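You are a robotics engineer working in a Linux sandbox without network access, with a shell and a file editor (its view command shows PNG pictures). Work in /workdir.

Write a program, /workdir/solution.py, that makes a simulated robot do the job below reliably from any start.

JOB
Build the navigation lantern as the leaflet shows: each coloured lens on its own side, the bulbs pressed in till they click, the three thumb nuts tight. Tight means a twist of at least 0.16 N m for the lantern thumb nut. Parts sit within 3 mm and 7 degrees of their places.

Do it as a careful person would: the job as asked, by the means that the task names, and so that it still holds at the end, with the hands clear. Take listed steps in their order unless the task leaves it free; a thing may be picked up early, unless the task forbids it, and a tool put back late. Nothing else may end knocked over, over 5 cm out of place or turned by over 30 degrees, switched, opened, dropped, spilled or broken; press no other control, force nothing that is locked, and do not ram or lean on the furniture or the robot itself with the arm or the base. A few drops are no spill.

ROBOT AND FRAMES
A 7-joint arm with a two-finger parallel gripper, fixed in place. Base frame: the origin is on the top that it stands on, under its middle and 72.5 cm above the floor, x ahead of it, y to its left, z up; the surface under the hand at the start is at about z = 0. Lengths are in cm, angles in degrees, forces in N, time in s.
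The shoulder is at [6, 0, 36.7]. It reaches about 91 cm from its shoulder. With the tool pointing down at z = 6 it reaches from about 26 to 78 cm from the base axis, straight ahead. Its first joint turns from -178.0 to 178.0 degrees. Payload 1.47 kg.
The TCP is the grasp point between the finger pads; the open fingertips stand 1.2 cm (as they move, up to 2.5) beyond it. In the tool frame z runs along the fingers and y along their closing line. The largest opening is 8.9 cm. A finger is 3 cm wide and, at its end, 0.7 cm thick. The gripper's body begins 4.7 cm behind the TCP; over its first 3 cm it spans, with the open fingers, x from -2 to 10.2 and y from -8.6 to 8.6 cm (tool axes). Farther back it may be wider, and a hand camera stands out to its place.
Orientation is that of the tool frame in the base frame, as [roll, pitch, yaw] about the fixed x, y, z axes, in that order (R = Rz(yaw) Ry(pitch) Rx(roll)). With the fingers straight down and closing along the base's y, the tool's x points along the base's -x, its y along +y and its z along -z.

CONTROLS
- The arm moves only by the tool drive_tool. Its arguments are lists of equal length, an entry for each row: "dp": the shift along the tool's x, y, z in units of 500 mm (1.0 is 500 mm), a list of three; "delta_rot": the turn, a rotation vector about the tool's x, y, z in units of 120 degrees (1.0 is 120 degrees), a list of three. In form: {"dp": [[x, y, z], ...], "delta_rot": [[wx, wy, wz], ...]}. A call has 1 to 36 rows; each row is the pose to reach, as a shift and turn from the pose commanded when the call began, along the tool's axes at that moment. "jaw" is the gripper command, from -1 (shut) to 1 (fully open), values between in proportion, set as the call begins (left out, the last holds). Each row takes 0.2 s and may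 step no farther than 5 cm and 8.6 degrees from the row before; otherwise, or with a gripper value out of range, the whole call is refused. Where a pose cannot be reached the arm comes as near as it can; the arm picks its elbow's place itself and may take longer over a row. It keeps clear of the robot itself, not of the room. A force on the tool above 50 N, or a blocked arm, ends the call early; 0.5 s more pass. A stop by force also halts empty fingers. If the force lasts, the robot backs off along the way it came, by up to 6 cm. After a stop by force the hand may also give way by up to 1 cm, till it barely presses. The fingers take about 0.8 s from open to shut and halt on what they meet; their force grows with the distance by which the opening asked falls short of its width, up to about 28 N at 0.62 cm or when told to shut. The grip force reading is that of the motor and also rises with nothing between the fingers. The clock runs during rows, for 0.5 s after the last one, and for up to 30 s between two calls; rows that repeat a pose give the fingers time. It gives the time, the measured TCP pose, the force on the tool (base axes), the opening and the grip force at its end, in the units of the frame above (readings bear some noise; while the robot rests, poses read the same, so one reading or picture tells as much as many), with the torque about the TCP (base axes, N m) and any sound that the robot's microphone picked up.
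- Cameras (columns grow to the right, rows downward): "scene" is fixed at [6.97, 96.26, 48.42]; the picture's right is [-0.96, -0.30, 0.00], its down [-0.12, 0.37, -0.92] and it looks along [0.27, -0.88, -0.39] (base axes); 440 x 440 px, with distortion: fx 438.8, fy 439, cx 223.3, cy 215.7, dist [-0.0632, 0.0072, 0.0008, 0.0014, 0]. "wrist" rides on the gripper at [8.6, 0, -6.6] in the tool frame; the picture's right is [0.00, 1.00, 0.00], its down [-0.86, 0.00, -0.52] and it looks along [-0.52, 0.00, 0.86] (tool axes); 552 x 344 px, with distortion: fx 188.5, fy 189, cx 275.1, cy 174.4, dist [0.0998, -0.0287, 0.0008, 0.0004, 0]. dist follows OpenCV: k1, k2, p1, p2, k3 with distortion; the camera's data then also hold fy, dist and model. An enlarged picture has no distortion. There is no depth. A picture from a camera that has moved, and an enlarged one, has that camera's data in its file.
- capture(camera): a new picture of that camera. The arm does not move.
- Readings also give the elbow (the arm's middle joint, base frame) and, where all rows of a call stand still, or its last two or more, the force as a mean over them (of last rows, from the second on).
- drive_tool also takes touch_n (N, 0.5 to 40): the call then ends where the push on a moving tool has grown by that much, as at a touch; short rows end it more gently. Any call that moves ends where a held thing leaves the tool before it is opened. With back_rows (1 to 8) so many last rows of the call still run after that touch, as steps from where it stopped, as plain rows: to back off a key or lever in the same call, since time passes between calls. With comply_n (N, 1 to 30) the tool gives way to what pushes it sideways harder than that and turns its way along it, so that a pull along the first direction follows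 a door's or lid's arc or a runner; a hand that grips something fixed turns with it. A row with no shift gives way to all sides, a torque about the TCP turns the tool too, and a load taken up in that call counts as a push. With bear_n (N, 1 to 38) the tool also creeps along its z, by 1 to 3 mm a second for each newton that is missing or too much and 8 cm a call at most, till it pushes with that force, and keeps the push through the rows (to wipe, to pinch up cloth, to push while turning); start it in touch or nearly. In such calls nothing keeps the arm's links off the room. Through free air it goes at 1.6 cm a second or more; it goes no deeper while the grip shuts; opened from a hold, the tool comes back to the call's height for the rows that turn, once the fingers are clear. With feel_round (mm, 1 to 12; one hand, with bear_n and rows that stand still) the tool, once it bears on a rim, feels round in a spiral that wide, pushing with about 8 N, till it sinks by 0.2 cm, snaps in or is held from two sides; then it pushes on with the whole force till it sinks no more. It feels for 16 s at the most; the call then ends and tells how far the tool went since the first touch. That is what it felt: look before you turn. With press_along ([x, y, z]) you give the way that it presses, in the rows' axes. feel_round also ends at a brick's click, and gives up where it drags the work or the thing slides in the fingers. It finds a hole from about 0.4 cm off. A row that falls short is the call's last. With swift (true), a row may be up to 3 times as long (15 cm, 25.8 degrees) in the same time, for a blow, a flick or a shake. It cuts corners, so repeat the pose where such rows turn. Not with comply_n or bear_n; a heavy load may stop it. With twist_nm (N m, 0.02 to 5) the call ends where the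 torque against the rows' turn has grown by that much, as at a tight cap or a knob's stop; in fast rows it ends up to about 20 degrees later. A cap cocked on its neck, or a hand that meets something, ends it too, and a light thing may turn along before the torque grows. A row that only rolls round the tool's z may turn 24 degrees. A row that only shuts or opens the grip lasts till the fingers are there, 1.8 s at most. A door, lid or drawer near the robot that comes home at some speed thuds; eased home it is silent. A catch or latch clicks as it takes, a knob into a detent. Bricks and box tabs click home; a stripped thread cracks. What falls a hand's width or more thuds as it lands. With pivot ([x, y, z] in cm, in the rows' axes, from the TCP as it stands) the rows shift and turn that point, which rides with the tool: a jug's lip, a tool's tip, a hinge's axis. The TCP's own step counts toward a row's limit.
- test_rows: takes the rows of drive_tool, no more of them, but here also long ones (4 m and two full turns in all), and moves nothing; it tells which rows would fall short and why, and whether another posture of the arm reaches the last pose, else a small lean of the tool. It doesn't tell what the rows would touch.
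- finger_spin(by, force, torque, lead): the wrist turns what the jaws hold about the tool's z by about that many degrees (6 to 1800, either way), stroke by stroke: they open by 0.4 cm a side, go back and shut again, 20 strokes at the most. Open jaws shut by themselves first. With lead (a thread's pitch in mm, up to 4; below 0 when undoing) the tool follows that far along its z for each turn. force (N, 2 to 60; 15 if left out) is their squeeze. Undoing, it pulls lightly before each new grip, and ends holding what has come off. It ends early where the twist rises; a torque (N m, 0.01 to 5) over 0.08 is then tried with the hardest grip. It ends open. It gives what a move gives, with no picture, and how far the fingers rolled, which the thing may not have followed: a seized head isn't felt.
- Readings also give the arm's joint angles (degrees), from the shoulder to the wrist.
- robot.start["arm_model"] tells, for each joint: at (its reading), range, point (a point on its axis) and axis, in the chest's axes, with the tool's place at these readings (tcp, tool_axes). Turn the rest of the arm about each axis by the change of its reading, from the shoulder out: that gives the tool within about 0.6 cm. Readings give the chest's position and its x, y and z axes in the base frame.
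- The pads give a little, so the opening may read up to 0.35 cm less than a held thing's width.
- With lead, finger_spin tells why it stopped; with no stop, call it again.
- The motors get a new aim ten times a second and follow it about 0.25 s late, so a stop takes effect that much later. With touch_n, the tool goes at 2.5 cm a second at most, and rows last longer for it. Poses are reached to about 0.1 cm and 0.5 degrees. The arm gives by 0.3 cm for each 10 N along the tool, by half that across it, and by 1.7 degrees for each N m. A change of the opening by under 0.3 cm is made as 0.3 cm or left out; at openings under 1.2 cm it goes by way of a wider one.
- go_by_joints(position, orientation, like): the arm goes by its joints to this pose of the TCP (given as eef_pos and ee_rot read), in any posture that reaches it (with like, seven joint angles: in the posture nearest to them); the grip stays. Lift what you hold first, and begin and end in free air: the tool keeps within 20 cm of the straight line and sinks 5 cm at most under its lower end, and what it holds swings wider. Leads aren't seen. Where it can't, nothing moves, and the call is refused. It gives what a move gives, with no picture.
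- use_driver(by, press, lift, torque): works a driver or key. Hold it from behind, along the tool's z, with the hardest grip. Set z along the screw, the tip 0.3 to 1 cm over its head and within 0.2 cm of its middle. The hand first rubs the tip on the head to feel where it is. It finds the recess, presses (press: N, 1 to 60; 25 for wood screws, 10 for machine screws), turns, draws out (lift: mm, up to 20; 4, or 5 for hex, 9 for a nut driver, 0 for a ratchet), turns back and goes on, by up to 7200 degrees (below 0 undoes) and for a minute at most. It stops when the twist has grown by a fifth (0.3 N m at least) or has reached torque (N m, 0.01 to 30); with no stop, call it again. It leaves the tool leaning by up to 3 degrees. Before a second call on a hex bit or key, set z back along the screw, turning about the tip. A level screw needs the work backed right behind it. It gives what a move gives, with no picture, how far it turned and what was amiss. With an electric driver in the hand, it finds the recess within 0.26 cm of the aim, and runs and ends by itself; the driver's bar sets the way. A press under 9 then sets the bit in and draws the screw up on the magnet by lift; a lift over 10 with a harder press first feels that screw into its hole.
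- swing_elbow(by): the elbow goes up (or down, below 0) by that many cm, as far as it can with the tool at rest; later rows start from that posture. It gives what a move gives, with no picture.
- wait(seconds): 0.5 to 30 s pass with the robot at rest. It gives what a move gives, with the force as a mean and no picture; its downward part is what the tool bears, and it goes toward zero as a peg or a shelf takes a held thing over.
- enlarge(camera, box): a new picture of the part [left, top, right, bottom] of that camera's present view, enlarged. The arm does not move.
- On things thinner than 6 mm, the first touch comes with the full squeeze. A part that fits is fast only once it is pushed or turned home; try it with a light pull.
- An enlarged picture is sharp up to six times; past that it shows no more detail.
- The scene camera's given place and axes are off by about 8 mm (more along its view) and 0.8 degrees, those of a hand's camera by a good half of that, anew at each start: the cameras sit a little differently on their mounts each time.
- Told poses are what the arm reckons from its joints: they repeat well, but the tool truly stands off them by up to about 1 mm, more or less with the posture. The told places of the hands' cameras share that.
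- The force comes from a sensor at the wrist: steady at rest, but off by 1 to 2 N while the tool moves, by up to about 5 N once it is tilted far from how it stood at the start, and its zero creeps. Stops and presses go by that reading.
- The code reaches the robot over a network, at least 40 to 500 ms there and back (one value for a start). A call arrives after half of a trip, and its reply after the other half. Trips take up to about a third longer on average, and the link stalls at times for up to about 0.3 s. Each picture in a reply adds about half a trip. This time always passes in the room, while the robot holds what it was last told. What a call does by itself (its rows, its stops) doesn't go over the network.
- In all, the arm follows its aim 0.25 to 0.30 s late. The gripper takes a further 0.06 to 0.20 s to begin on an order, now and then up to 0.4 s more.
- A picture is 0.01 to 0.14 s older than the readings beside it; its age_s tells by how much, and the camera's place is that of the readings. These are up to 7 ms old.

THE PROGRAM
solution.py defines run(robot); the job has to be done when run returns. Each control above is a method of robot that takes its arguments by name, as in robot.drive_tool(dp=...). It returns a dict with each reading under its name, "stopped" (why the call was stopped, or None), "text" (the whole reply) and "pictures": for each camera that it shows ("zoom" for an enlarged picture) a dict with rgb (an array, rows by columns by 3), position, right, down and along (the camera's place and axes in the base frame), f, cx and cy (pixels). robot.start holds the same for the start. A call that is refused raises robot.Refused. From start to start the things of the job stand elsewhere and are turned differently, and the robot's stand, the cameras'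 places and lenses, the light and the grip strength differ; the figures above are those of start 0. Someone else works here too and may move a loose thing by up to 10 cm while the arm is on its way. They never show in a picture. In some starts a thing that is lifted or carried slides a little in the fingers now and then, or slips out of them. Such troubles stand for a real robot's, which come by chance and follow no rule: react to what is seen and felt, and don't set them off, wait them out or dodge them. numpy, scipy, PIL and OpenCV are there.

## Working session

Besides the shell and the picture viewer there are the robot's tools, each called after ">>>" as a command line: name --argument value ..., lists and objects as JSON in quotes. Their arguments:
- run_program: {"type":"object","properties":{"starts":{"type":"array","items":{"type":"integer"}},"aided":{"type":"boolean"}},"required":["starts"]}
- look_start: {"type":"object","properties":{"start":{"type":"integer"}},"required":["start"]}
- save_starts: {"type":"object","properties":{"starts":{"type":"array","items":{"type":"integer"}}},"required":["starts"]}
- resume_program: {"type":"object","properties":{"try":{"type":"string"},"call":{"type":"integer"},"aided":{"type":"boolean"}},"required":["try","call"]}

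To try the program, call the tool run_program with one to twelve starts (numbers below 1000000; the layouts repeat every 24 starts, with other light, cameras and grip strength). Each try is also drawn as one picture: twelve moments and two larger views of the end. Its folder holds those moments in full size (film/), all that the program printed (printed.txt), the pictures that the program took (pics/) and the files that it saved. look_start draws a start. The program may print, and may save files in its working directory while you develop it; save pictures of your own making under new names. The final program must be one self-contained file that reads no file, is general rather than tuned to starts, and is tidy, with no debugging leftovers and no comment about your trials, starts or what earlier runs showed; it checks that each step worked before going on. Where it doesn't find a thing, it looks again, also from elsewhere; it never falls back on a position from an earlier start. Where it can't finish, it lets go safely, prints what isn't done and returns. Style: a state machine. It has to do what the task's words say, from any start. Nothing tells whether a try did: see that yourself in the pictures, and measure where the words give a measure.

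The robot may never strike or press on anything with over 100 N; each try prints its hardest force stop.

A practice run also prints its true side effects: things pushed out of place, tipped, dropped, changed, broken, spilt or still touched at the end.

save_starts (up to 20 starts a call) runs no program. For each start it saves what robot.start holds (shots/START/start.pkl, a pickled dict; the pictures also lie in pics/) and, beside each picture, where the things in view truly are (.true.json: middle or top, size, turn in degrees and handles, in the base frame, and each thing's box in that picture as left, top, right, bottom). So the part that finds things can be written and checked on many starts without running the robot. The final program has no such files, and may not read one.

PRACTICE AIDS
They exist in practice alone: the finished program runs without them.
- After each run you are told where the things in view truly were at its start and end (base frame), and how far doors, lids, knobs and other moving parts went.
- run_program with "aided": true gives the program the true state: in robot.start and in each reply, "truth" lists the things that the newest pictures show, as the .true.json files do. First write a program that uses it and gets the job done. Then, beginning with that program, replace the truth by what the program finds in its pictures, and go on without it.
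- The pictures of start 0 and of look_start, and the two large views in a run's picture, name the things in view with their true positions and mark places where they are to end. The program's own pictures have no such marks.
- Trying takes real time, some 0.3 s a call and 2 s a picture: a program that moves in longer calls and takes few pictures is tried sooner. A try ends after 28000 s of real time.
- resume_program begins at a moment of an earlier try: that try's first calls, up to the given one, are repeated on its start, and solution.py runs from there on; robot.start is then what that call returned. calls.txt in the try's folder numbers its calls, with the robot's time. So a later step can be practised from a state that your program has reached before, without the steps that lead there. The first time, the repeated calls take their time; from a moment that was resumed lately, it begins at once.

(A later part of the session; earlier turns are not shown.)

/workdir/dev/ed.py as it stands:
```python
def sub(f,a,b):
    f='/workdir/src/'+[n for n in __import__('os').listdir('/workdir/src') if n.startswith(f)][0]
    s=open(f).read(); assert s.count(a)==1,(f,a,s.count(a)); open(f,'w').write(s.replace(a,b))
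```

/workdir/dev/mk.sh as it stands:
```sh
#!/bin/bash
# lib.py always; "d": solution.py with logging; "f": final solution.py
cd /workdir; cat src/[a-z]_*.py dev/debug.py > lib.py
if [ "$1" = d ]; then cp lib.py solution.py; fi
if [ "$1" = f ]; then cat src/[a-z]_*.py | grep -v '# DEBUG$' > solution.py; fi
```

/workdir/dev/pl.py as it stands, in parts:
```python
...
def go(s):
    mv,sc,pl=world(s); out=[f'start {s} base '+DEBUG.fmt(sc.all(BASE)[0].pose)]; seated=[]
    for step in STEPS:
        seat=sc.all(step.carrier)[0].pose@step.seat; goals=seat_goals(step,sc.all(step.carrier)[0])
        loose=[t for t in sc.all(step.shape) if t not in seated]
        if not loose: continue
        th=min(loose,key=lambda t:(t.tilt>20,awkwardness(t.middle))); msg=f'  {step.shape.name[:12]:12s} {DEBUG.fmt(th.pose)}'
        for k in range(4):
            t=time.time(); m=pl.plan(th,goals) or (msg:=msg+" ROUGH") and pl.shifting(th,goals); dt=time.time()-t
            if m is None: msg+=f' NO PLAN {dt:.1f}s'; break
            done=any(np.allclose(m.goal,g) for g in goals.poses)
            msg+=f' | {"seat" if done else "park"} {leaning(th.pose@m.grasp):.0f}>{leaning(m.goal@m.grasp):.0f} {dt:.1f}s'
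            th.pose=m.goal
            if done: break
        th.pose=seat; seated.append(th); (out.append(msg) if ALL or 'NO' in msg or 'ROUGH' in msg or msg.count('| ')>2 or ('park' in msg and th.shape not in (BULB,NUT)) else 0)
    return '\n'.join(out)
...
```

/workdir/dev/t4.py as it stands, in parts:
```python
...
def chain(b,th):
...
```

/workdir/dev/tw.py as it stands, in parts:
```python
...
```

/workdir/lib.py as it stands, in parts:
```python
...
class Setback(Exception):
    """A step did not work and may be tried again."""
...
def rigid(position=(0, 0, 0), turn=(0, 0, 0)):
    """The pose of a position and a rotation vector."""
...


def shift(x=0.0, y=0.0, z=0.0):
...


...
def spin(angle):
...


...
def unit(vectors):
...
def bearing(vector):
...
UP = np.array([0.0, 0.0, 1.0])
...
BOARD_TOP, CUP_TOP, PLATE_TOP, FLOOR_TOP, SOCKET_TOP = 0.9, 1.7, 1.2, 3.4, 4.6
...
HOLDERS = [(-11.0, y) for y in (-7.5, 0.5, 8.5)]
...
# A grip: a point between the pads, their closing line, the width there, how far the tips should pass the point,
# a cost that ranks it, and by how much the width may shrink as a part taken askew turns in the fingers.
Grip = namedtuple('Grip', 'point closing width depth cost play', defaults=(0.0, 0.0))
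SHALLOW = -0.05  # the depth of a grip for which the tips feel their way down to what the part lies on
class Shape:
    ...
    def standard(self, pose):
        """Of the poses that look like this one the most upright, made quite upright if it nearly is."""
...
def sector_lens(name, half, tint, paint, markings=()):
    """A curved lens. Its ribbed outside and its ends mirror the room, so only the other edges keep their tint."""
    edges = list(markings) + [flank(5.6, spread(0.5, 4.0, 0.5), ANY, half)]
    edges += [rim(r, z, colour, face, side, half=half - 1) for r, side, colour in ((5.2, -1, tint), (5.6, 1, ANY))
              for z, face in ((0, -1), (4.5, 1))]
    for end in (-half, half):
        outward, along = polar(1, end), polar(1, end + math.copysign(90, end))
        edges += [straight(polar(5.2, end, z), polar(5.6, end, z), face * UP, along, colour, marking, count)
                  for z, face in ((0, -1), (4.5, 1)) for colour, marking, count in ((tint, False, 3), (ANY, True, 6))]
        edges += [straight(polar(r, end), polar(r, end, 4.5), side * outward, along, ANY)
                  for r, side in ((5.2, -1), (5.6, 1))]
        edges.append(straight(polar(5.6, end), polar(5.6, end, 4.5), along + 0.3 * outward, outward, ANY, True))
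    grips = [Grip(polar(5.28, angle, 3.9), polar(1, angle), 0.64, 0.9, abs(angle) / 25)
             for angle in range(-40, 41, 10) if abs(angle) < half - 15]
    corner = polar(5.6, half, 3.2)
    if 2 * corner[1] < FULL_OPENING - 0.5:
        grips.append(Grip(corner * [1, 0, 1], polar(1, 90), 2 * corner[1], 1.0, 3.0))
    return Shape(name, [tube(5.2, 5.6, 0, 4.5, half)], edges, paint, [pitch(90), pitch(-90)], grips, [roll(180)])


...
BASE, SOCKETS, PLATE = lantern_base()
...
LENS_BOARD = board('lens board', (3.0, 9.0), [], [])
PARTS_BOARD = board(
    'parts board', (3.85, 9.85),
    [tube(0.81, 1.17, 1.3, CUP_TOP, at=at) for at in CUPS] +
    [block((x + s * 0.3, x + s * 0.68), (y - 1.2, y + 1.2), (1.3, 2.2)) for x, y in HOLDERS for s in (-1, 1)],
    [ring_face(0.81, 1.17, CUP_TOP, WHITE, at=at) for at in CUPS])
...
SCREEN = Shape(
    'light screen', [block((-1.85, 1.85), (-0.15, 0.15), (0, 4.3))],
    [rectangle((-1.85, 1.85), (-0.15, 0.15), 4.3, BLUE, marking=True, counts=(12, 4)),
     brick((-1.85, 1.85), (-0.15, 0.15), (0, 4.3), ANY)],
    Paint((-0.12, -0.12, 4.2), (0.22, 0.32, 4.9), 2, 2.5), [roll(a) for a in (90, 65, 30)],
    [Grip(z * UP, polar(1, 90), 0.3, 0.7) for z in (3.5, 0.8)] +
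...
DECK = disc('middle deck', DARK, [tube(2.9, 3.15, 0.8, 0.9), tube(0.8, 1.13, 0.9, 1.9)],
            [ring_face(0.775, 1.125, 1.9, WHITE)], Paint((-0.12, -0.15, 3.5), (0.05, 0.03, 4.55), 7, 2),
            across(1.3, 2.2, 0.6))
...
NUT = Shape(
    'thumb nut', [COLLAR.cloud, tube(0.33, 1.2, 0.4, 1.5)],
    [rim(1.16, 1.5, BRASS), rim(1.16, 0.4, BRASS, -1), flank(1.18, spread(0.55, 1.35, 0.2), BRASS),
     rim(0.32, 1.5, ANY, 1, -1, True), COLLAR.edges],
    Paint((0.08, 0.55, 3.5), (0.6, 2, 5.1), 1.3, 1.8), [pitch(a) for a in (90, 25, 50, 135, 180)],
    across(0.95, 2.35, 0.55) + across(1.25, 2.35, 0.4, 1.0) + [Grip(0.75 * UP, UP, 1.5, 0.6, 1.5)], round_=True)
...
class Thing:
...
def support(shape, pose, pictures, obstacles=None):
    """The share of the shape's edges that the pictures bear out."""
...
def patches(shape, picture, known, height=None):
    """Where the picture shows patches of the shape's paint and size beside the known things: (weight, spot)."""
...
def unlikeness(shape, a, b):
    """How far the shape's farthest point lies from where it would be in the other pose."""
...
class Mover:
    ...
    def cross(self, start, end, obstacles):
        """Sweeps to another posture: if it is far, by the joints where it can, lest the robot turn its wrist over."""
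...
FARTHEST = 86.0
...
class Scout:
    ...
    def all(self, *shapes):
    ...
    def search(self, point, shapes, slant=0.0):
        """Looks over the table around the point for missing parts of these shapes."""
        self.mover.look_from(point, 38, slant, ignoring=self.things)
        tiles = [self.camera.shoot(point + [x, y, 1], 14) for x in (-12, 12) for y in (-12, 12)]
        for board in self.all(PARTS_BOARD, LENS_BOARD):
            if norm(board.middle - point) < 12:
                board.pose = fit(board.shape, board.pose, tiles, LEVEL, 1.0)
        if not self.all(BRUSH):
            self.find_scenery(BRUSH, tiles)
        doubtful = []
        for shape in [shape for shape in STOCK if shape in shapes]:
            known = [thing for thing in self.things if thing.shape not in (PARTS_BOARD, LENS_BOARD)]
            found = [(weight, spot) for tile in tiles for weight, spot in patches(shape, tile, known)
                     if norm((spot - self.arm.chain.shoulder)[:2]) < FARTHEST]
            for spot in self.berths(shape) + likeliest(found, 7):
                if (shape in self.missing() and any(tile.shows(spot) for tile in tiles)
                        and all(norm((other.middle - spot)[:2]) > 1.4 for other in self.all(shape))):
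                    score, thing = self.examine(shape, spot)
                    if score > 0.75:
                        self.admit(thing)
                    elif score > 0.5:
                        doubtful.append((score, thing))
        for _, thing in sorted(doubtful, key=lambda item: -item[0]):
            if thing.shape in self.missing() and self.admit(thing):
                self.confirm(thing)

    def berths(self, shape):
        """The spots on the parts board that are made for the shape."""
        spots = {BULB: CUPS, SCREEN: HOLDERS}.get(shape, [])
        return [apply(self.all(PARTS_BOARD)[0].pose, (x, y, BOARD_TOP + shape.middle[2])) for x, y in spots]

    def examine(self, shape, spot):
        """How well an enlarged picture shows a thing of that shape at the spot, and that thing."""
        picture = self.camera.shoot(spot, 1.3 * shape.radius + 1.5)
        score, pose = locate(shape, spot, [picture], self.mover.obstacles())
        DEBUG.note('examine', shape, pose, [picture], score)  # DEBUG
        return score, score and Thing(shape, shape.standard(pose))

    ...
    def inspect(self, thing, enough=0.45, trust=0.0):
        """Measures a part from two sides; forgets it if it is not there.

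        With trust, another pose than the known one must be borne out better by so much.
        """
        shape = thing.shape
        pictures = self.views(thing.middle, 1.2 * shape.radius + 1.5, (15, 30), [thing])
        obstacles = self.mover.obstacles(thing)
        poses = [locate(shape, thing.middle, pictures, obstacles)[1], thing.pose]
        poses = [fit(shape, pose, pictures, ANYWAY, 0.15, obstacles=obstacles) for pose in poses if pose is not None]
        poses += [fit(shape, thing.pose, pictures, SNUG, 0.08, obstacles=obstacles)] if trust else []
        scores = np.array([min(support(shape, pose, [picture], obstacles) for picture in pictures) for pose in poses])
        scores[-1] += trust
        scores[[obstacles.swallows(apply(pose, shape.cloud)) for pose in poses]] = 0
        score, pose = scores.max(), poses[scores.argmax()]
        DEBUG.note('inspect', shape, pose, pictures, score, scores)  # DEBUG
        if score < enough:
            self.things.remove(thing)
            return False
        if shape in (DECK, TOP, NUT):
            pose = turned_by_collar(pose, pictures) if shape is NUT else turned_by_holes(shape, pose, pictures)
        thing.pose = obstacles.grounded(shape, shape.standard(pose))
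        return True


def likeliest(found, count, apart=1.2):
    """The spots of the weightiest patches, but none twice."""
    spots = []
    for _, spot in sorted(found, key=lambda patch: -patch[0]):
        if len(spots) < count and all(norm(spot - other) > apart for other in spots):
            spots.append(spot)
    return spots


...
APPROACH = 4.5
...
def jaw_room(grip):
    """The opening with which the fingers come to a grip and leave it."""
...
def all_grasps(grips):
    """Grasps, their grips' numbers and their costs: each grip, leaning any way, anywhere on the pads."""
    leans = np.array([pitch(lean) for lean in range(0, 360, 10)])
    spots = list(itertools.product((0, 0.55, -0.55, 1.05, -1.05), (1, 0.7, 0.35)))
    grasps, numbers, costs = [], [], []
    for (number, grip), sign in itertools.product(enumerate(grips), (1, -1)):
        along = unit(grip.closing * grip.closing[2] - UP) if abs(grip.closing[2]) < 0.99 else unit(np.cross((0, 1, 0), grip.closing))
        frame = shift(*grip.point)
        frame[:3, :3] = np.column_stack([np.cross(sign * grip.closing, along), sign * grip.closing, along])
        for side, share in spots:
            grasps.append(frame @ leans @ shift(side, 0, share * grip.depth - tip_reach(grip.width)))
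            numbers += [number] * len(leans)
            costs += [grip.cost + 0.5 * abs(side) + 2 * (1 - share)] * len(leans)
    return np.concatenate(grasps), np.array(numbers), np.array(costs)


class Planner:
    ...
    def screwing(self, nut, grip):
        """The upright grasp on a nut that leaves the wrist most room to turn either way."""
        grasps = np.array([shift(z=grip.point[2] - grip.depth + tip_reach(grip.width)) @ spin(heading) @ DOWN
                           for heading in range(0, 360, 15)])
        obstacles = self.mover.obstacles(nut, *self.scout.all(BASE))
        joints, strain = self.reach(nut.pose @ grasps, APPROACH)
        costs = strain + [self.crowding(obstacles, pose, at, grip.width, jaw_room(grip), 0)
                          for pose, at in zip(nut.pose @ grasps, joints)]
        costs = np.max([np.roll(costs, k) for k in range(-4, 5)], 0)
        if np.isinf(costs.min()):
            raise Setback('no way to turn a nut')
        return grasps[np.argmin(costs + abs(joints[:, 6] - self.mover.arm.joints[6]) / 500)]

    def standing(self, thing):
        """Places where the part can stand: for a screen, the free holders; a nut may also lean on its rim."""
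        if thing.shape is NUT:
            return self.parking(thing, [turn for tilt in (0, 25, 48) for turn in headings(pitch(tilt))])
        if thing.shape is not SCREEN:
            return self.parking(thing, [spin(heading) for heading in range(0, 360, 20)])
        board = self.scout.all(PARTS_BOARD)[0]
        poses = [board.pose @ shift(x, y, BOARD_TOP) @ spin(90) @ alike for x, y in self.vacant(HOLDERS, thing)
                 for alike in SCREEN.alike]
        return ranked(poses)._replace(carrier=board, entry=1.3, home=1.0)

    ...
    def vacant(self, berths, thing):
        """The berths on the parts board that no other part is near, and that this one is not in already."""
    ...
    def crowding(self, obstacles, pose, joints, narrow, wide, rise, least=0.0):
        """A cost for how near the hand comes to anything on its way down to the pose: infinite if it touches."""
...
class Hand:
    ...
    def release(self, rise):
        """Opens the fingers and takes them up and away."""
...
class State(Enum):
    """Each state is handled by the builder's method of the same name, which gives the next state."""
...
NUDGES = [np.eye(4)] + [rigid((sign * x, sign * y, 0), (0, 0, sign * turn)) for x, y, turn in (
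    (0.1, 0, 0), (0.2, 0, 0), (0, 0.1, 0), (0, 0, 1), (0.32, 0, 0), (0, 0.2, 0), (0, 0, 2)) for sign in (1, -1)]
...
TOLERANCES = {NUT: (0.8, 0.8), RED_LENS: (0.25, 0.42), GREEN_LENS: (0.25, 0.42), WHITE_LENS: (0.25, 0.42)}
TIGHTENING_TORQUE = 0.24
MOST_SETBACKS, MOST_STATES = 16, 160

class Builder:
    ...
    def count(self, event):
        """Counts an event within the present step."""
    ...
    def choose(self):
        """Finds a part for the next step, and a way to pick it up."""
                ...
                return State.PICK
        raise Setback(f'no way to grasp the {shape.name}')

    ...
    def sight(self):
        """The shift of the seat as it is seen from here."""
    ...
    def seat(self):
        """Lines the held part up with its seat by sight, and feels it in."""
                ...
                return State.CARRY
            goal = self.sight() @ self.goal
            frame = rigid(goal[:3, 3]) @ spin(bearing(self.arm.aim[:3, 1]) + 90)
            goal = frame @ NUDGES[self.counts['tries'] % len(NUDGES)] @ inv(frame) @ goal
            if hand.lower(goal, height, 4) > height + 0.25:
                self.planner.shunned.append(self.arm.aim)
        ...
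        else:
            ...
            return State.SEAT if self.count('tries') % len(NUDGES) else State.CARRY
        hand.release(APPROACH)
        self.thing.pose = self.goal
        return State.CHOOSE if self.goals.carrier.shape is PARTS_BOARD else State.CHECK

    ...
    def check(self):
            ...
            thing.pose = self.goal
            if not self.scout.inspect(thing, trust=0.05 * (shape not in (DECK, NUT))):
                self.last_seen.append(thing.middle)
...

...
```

View /workdir/pics/v.png

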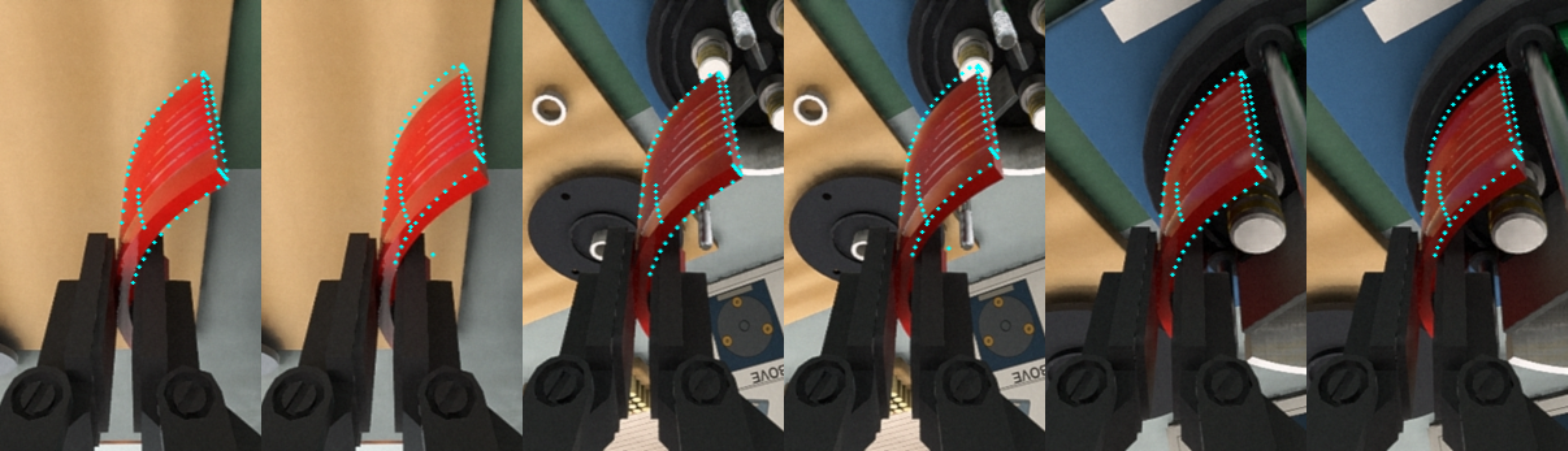

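```bash
cd /workdir; for r in runs/03[26]_*; do awk '/closed/{n=1; w=$4} /in hand .*(port|board|stern) lens/&&n{n=0; s=$0; sub(/.*\) /,"",s); split(s,a," "); if(a[3]!=0) print substr(FILENAME,15,2), $5, w, s}' $r/log.txt; done; sed -n '161,166p' src/c_shapes.py
```

```text
49 red 0.64 0.48 0.73 1 [0.01 0.04 -0.15] [0.11 -0.15 4.88]
53 red 0.64 0.77 0.84 1 [-0.13 0 0.02] [0.7 -4.11 2.03]
59 red 0.64 0.60 0.70 6 [0.09 -0.01 -0.4] [-0.25 -1.88 4.41]
62 red 0.64 0.49 0.55 6 [0.06 0.03 -0.44] [-0.83 0.31 3.31]
73 green 0.64 0.62 0.67 43 [-0.05 -0.02 0.1] [1.45 0.65 0.51]
73 red 0.64 0.65 0.76 6 [0.04 0.02 -0.47] [-1.33 -1.66 3.81]
77 white 0.64 0.63 0.70 1 [0.03 -0.04 -0.19] [-0.08 -0.08 4.97]
77 red 0.64 0.53 0.73 3 [0.03 -0.02 -0.02] [-0.76 2.85 4.61]
83 green 0.64 0.44 0.55 1 [-0.06 0.15 -0.19] [-0.22 -1.29 3.76]
83 red 0.64 0.37 0.67 46 [0.33 0.11 -0.49] [-0.6 -4.79 4.85]
86 green 0.64 0.57 0.72 1 [-0.06 0.02 -0.1] [0.54 -0.92 -4.11]
86 white 0.64 0.46 0.61 26 [0.08 0.08 -0.28] [0.04 -0.29 -5.5]
92 green 8.22 0.79 0.85 23 [-0.09 0.02 0.04] [0.24 3.02 0.5]
92 red 0.64 0.56 0.62 59 [0.52 -0.04 0.87] [0.21 -21.4 0.09]
        grips.append(Grip(corner * [1, 0, 1], polar(1, 90), 2 * corner[1], 1.0, 3.0))
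    return Shape(name, [tube(5.2, 5.6, 0, 4.5, half)], edges, paint, [pitch(90), pitch(-90)], grips, [roll(180)])


def disc(name, tint, solids, edges, paint, grips):
    holes = [rim(0.36, 0.5, ANY, 1, -1, True, at=polar(ROD_RADIUS, angle)) for angle in RODS]
```

```bash
cd /workdir/dev; cat > e57.py <<'E'
from ed import sub
sub('c_',"""# a cost that ranks it, and by how much the width may shrink as a part taken askew turns in the fingers.
Grip = namedtuple('Grip', 'point closing width depth cost play', defaults=(0.0, 0.0))""",
"""# a cost that ranks it, by how much the width may shrink as a part taken askew turns in the fingers, and how far
# from the pads' middle the point may be.
Grip = namedtuple('Grip', 'point closing width depth cost play aside', defaults=(0.0, 0.0, 1.05))""")
sub('c_',"""0.64, 0.9, abs(angle) / 25)
             for angle in range(-40, 41, 10) if abs(angle) < half - 15]""","""0.64, 0.9, abs(angle) / 25, aside=0)
             for angle in range(-45, 46, 5) if abs(angle) < half - 12]""")
sub('i_',"""    spots = list(itertools.product((0, 0.55, -0.55, 1.05, -1.05), (1, 0.7, 0.35)))
""","")
sub('i_',"""        along = unit(grip.closing * grip.closing[2] - UP) if abs(grip.closing[2]) < 0.99 else unit(np.cross((0, 1, 0), grip.closing))
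""","""        upright = abs(grip.closing[2]) > 0.99
        along = unit(np.cross((0, 1, 0), grip.closing) if upright else grip.closing * grip.closing[2] - UP)
""")
sub('i_',"for side, share in spots:","for side, share in itertools.product(np.unique(grip.aside * np.linspace(-1, 1, 5)), (1, 0.7, 0.35)):")
sub('i_',"""        costs = strain + [self.crowding(obstacles, pose, at, grip.width, jaw_room(grip), 0)
                          for pose, at in zip(nut.pose @ grasps, joints)]
""","""        costs = np.minimum(strain, 20) + [self.crowding(obstacles, pose, at, grip.width, jaw_room(grip), 0)
                                          for pose, at in zip(nut.pose @ grasps, joints)]
""")
# screens
sub('h_',"""            found = [(weight, spot) for tile in tiles for weight, spot in patches(shape, tile, known)
                     if norm((spot - self.arm.chain.shoulder)[:2]) < FARTHEST]
""","""            found = [(weight, spot) for tile in tiles for weight, spot in patches(shape, tile, known)
                     if self.plausible(shape, spot)]
""")
sub('h_',"""    def berths(self, shape):""",'''    def plausible(self, shape, spot):
        """Whether a part can be there: in reach, and near the boards or the lantern, as far as it may have rolled."""
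        nearest = min(norm((thing.middle - spot)[:2]) for thing in self.all(PARTS_BOARD, LENS_BOARD, BASE))
        return norm((spot - self.arm.chain.shoulder)[:2]) < FARTHEST and nearest < (40 if shape.round else 25)

    def credit(self, shape, pose):
        """A screen hardly shows against a dark table, and is believed more readily where it stands in a holder."""
        if shape is not SCREEN or pose is None:
            return 0.0
        board = self.all(PARTS_BOARD)[0]
        return 0.2 * any(unlikeness(shape, pose, in_holder(board, holder)) < 1.3 for holder in HOLDERS)

    def berths(self, shape):''')
sub('h_',"""        return score, score and Thing(shape, shape.standard(pose))""","""        return score + self.credit(shape, pose), score and Thing(shape, shape.standard(pose))""")
sub('h_',"""        scores = np.array([min(support(shape, pose, [picture], obstacles) for picture in pictures) for pose in poses])
""","""        scores = np.array([min(support(shape, pose, [picture], obstacles) for picture in pictures)
                           + self.credit(shape, pose) for pose in poses])
""")
sub('h_',"def likeliest(found,",'''def in_holder(board, holder):
    """The pose of a screen that stands in that holder of the parts board."""
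    return board.pose @ shift(*holder, BOARD_TOP) @ spin(90)


def likeliest(found,''')
sub('i_',"""        poses = [board.pose @ shift(x, y, BOARD_TOP) @ spin(90) @ alike for x, y in self.vacant(HOLDERS, thing)
                 for alike in SCREEN.alike]
""","""        poses = [in_holder(board, holder) @ alike for holder in self.vacant(HOLDERS, thing) for alike in SCREEN.alike]
""")
sub('l_',"trust=0.05 * (shape not in (DECK, NUT)))","trust=TRUST.get(shape, 0.05))")
sub('l_',"TIGHTENING_TORQUE = 0.24\n","""# How far a part that was felt into its seat is trusted to sit there; a screen hardly shows in the dark lantern.
TRUST = {SCREEN: 0.25, DECK: 0, NUT: 0}
TIGHTENING_TORQUE = 0.24
""")
sub('l_',"""        raise Setback(f'no way to grasp the {shape.name}')""","""        if self.count('deadlocks') % 2 == 0:
            self.mover.things[:] = [thing for thing in self.mover.things if thing not in parts]
        raise Setback(f'no way to grasp the {shape.name}')""")
sub('l_',"""            goal = self.sight() @ self.goal
            frame = rigid(goal[:3, 3]) @ spin(bearing(self.arm.aim[:3, 1]) + 90)
            goal = frame @ NUDGES[self.counts['tries'] % len(NUDGES)] @ inv(frame) @ goal
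""","""            seat = self.sight() @ self.goal
            frame = rigid(seat[:3, 3]) @ spin(bearing(self.arm.aim[:3, 1]) + 90)
            goal = frame @ NUDGES[self.counts['tries'] % len(NUDGES)] @ inv(frame) @ seat
""")
sub('l_',"""        hand.release(APPROACH)
        self.thing.pose = self.goal
        return State.CHOOSE if""","""        hand.release(APPROACH)
        self.thing.pose = self.goal = seat
        return State.CHOOSE if""")
E
python3 e57.py; ./mk.sh; sed -i "s/or ('park' in msg and th.shape not in (BULB,NUT))/or ('park' in msg and th.shape not in (BULB,NUT))/; s/ or msg.count('| ')>2 / or msg.count('| ')>3 /" pl.py; time OMP_NUM_THREADS=1 timeout 570 python3 pl.py 2>&1 | cut -c1-130 | grep -v "^start.*base" 
```

```text
  green starbo (14.14 6.62 0.95|h1.0 t0.0) | park 30>30 5.9s | seat 0>0 1.4s
  red port len (14.44 -6.88 0.95|h1.0 t0.0) | park 30>30 5.5s | seat 0>0 1.1s
  green starbo (15.94 1.50 0.95|h0.0 t0.0) | park 30>30 6.7s | seat 0>0 1.6s
  green starbo (13.50 6.51 0.95|h10.0 t0.0) | park 30>30 4.7s | seat 10>10 1.2s
  bulb         (44.90 -10.78 1.88|h-80.0 t109.0) ROUGH | park 15>15 47.4s | park 19>0 5.8s | park 40>50 2.6s | seat 0>0 1.2s
  light screen (17.00 -12.00 0.95|h-135.0 t0.0) | park 40>40 8.9s | seat 10>10 3.7s
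  light screen (20.50 -0.50 0.95|h-90.0 t0.0) | park 40>40 8.9s | seat 0>0 1.3s
  green starbo (15.94 -3.50 0.95|h0.0 t0.0) | park 30>30 6.5s | seat 0>0 1.5s
  green starbo (16.04 -2.20 0.95|h0.0 t0.0) | park 30>30 6.4s | seat 0>0 1.1s
  bulb         (54.20 -65.40 0.79|h0.0 t90.0) ROUGH | park 40>40 5.1s | park 30>60 1.9s | seat 0>0 0.9s
  bulb         (23.14 -25.68 0.79|h50.0 t90.0) ROUGH | park 0>0 6.5s | park 30>60 7.5s | seat 0>0 6.3s
  red port len (15.34 3.28 0.95|h-1.0 t0.0) | park 30>30 6.4s | seat 0>0 1.4s
  green starbo (15.14 5.56 0.95|h3.0 t0.0) | park 30>30 6.9s | seat 0>0 1.0s
  red port len (14.35 14.92 0.95|h-4.0 t0.0) | park 20>20 5.6s | seat 0>0 1.0s
  bulb         (27.72 -26.55 2.06|h-126.0 t112.0) ROUGH | park 13>13 35.7s | park 22>0 5.2s | park 50>40 2.4s | seat 0>0 1.7s
  green starbo (13.94 16.62 0.95|h1.0 t0.0) | park 30>30 7.5s | seat 0>0 1.3s
  red port len (14.84 6.44 0.95|h-3.0 t0.0) | park 30>30 5.5s | seat 0>0 0.9s
  green starbo (14.35 75.38 0.95|h4.0 t0.0) | park 10>10 4.6s | seat 0>0 1.3s
real	9m30.018s
user	0m0.436s
sys	0m0.055s
```

```bash
cd /workdir; dev/mk.sh d
```

```text
(no output)
```

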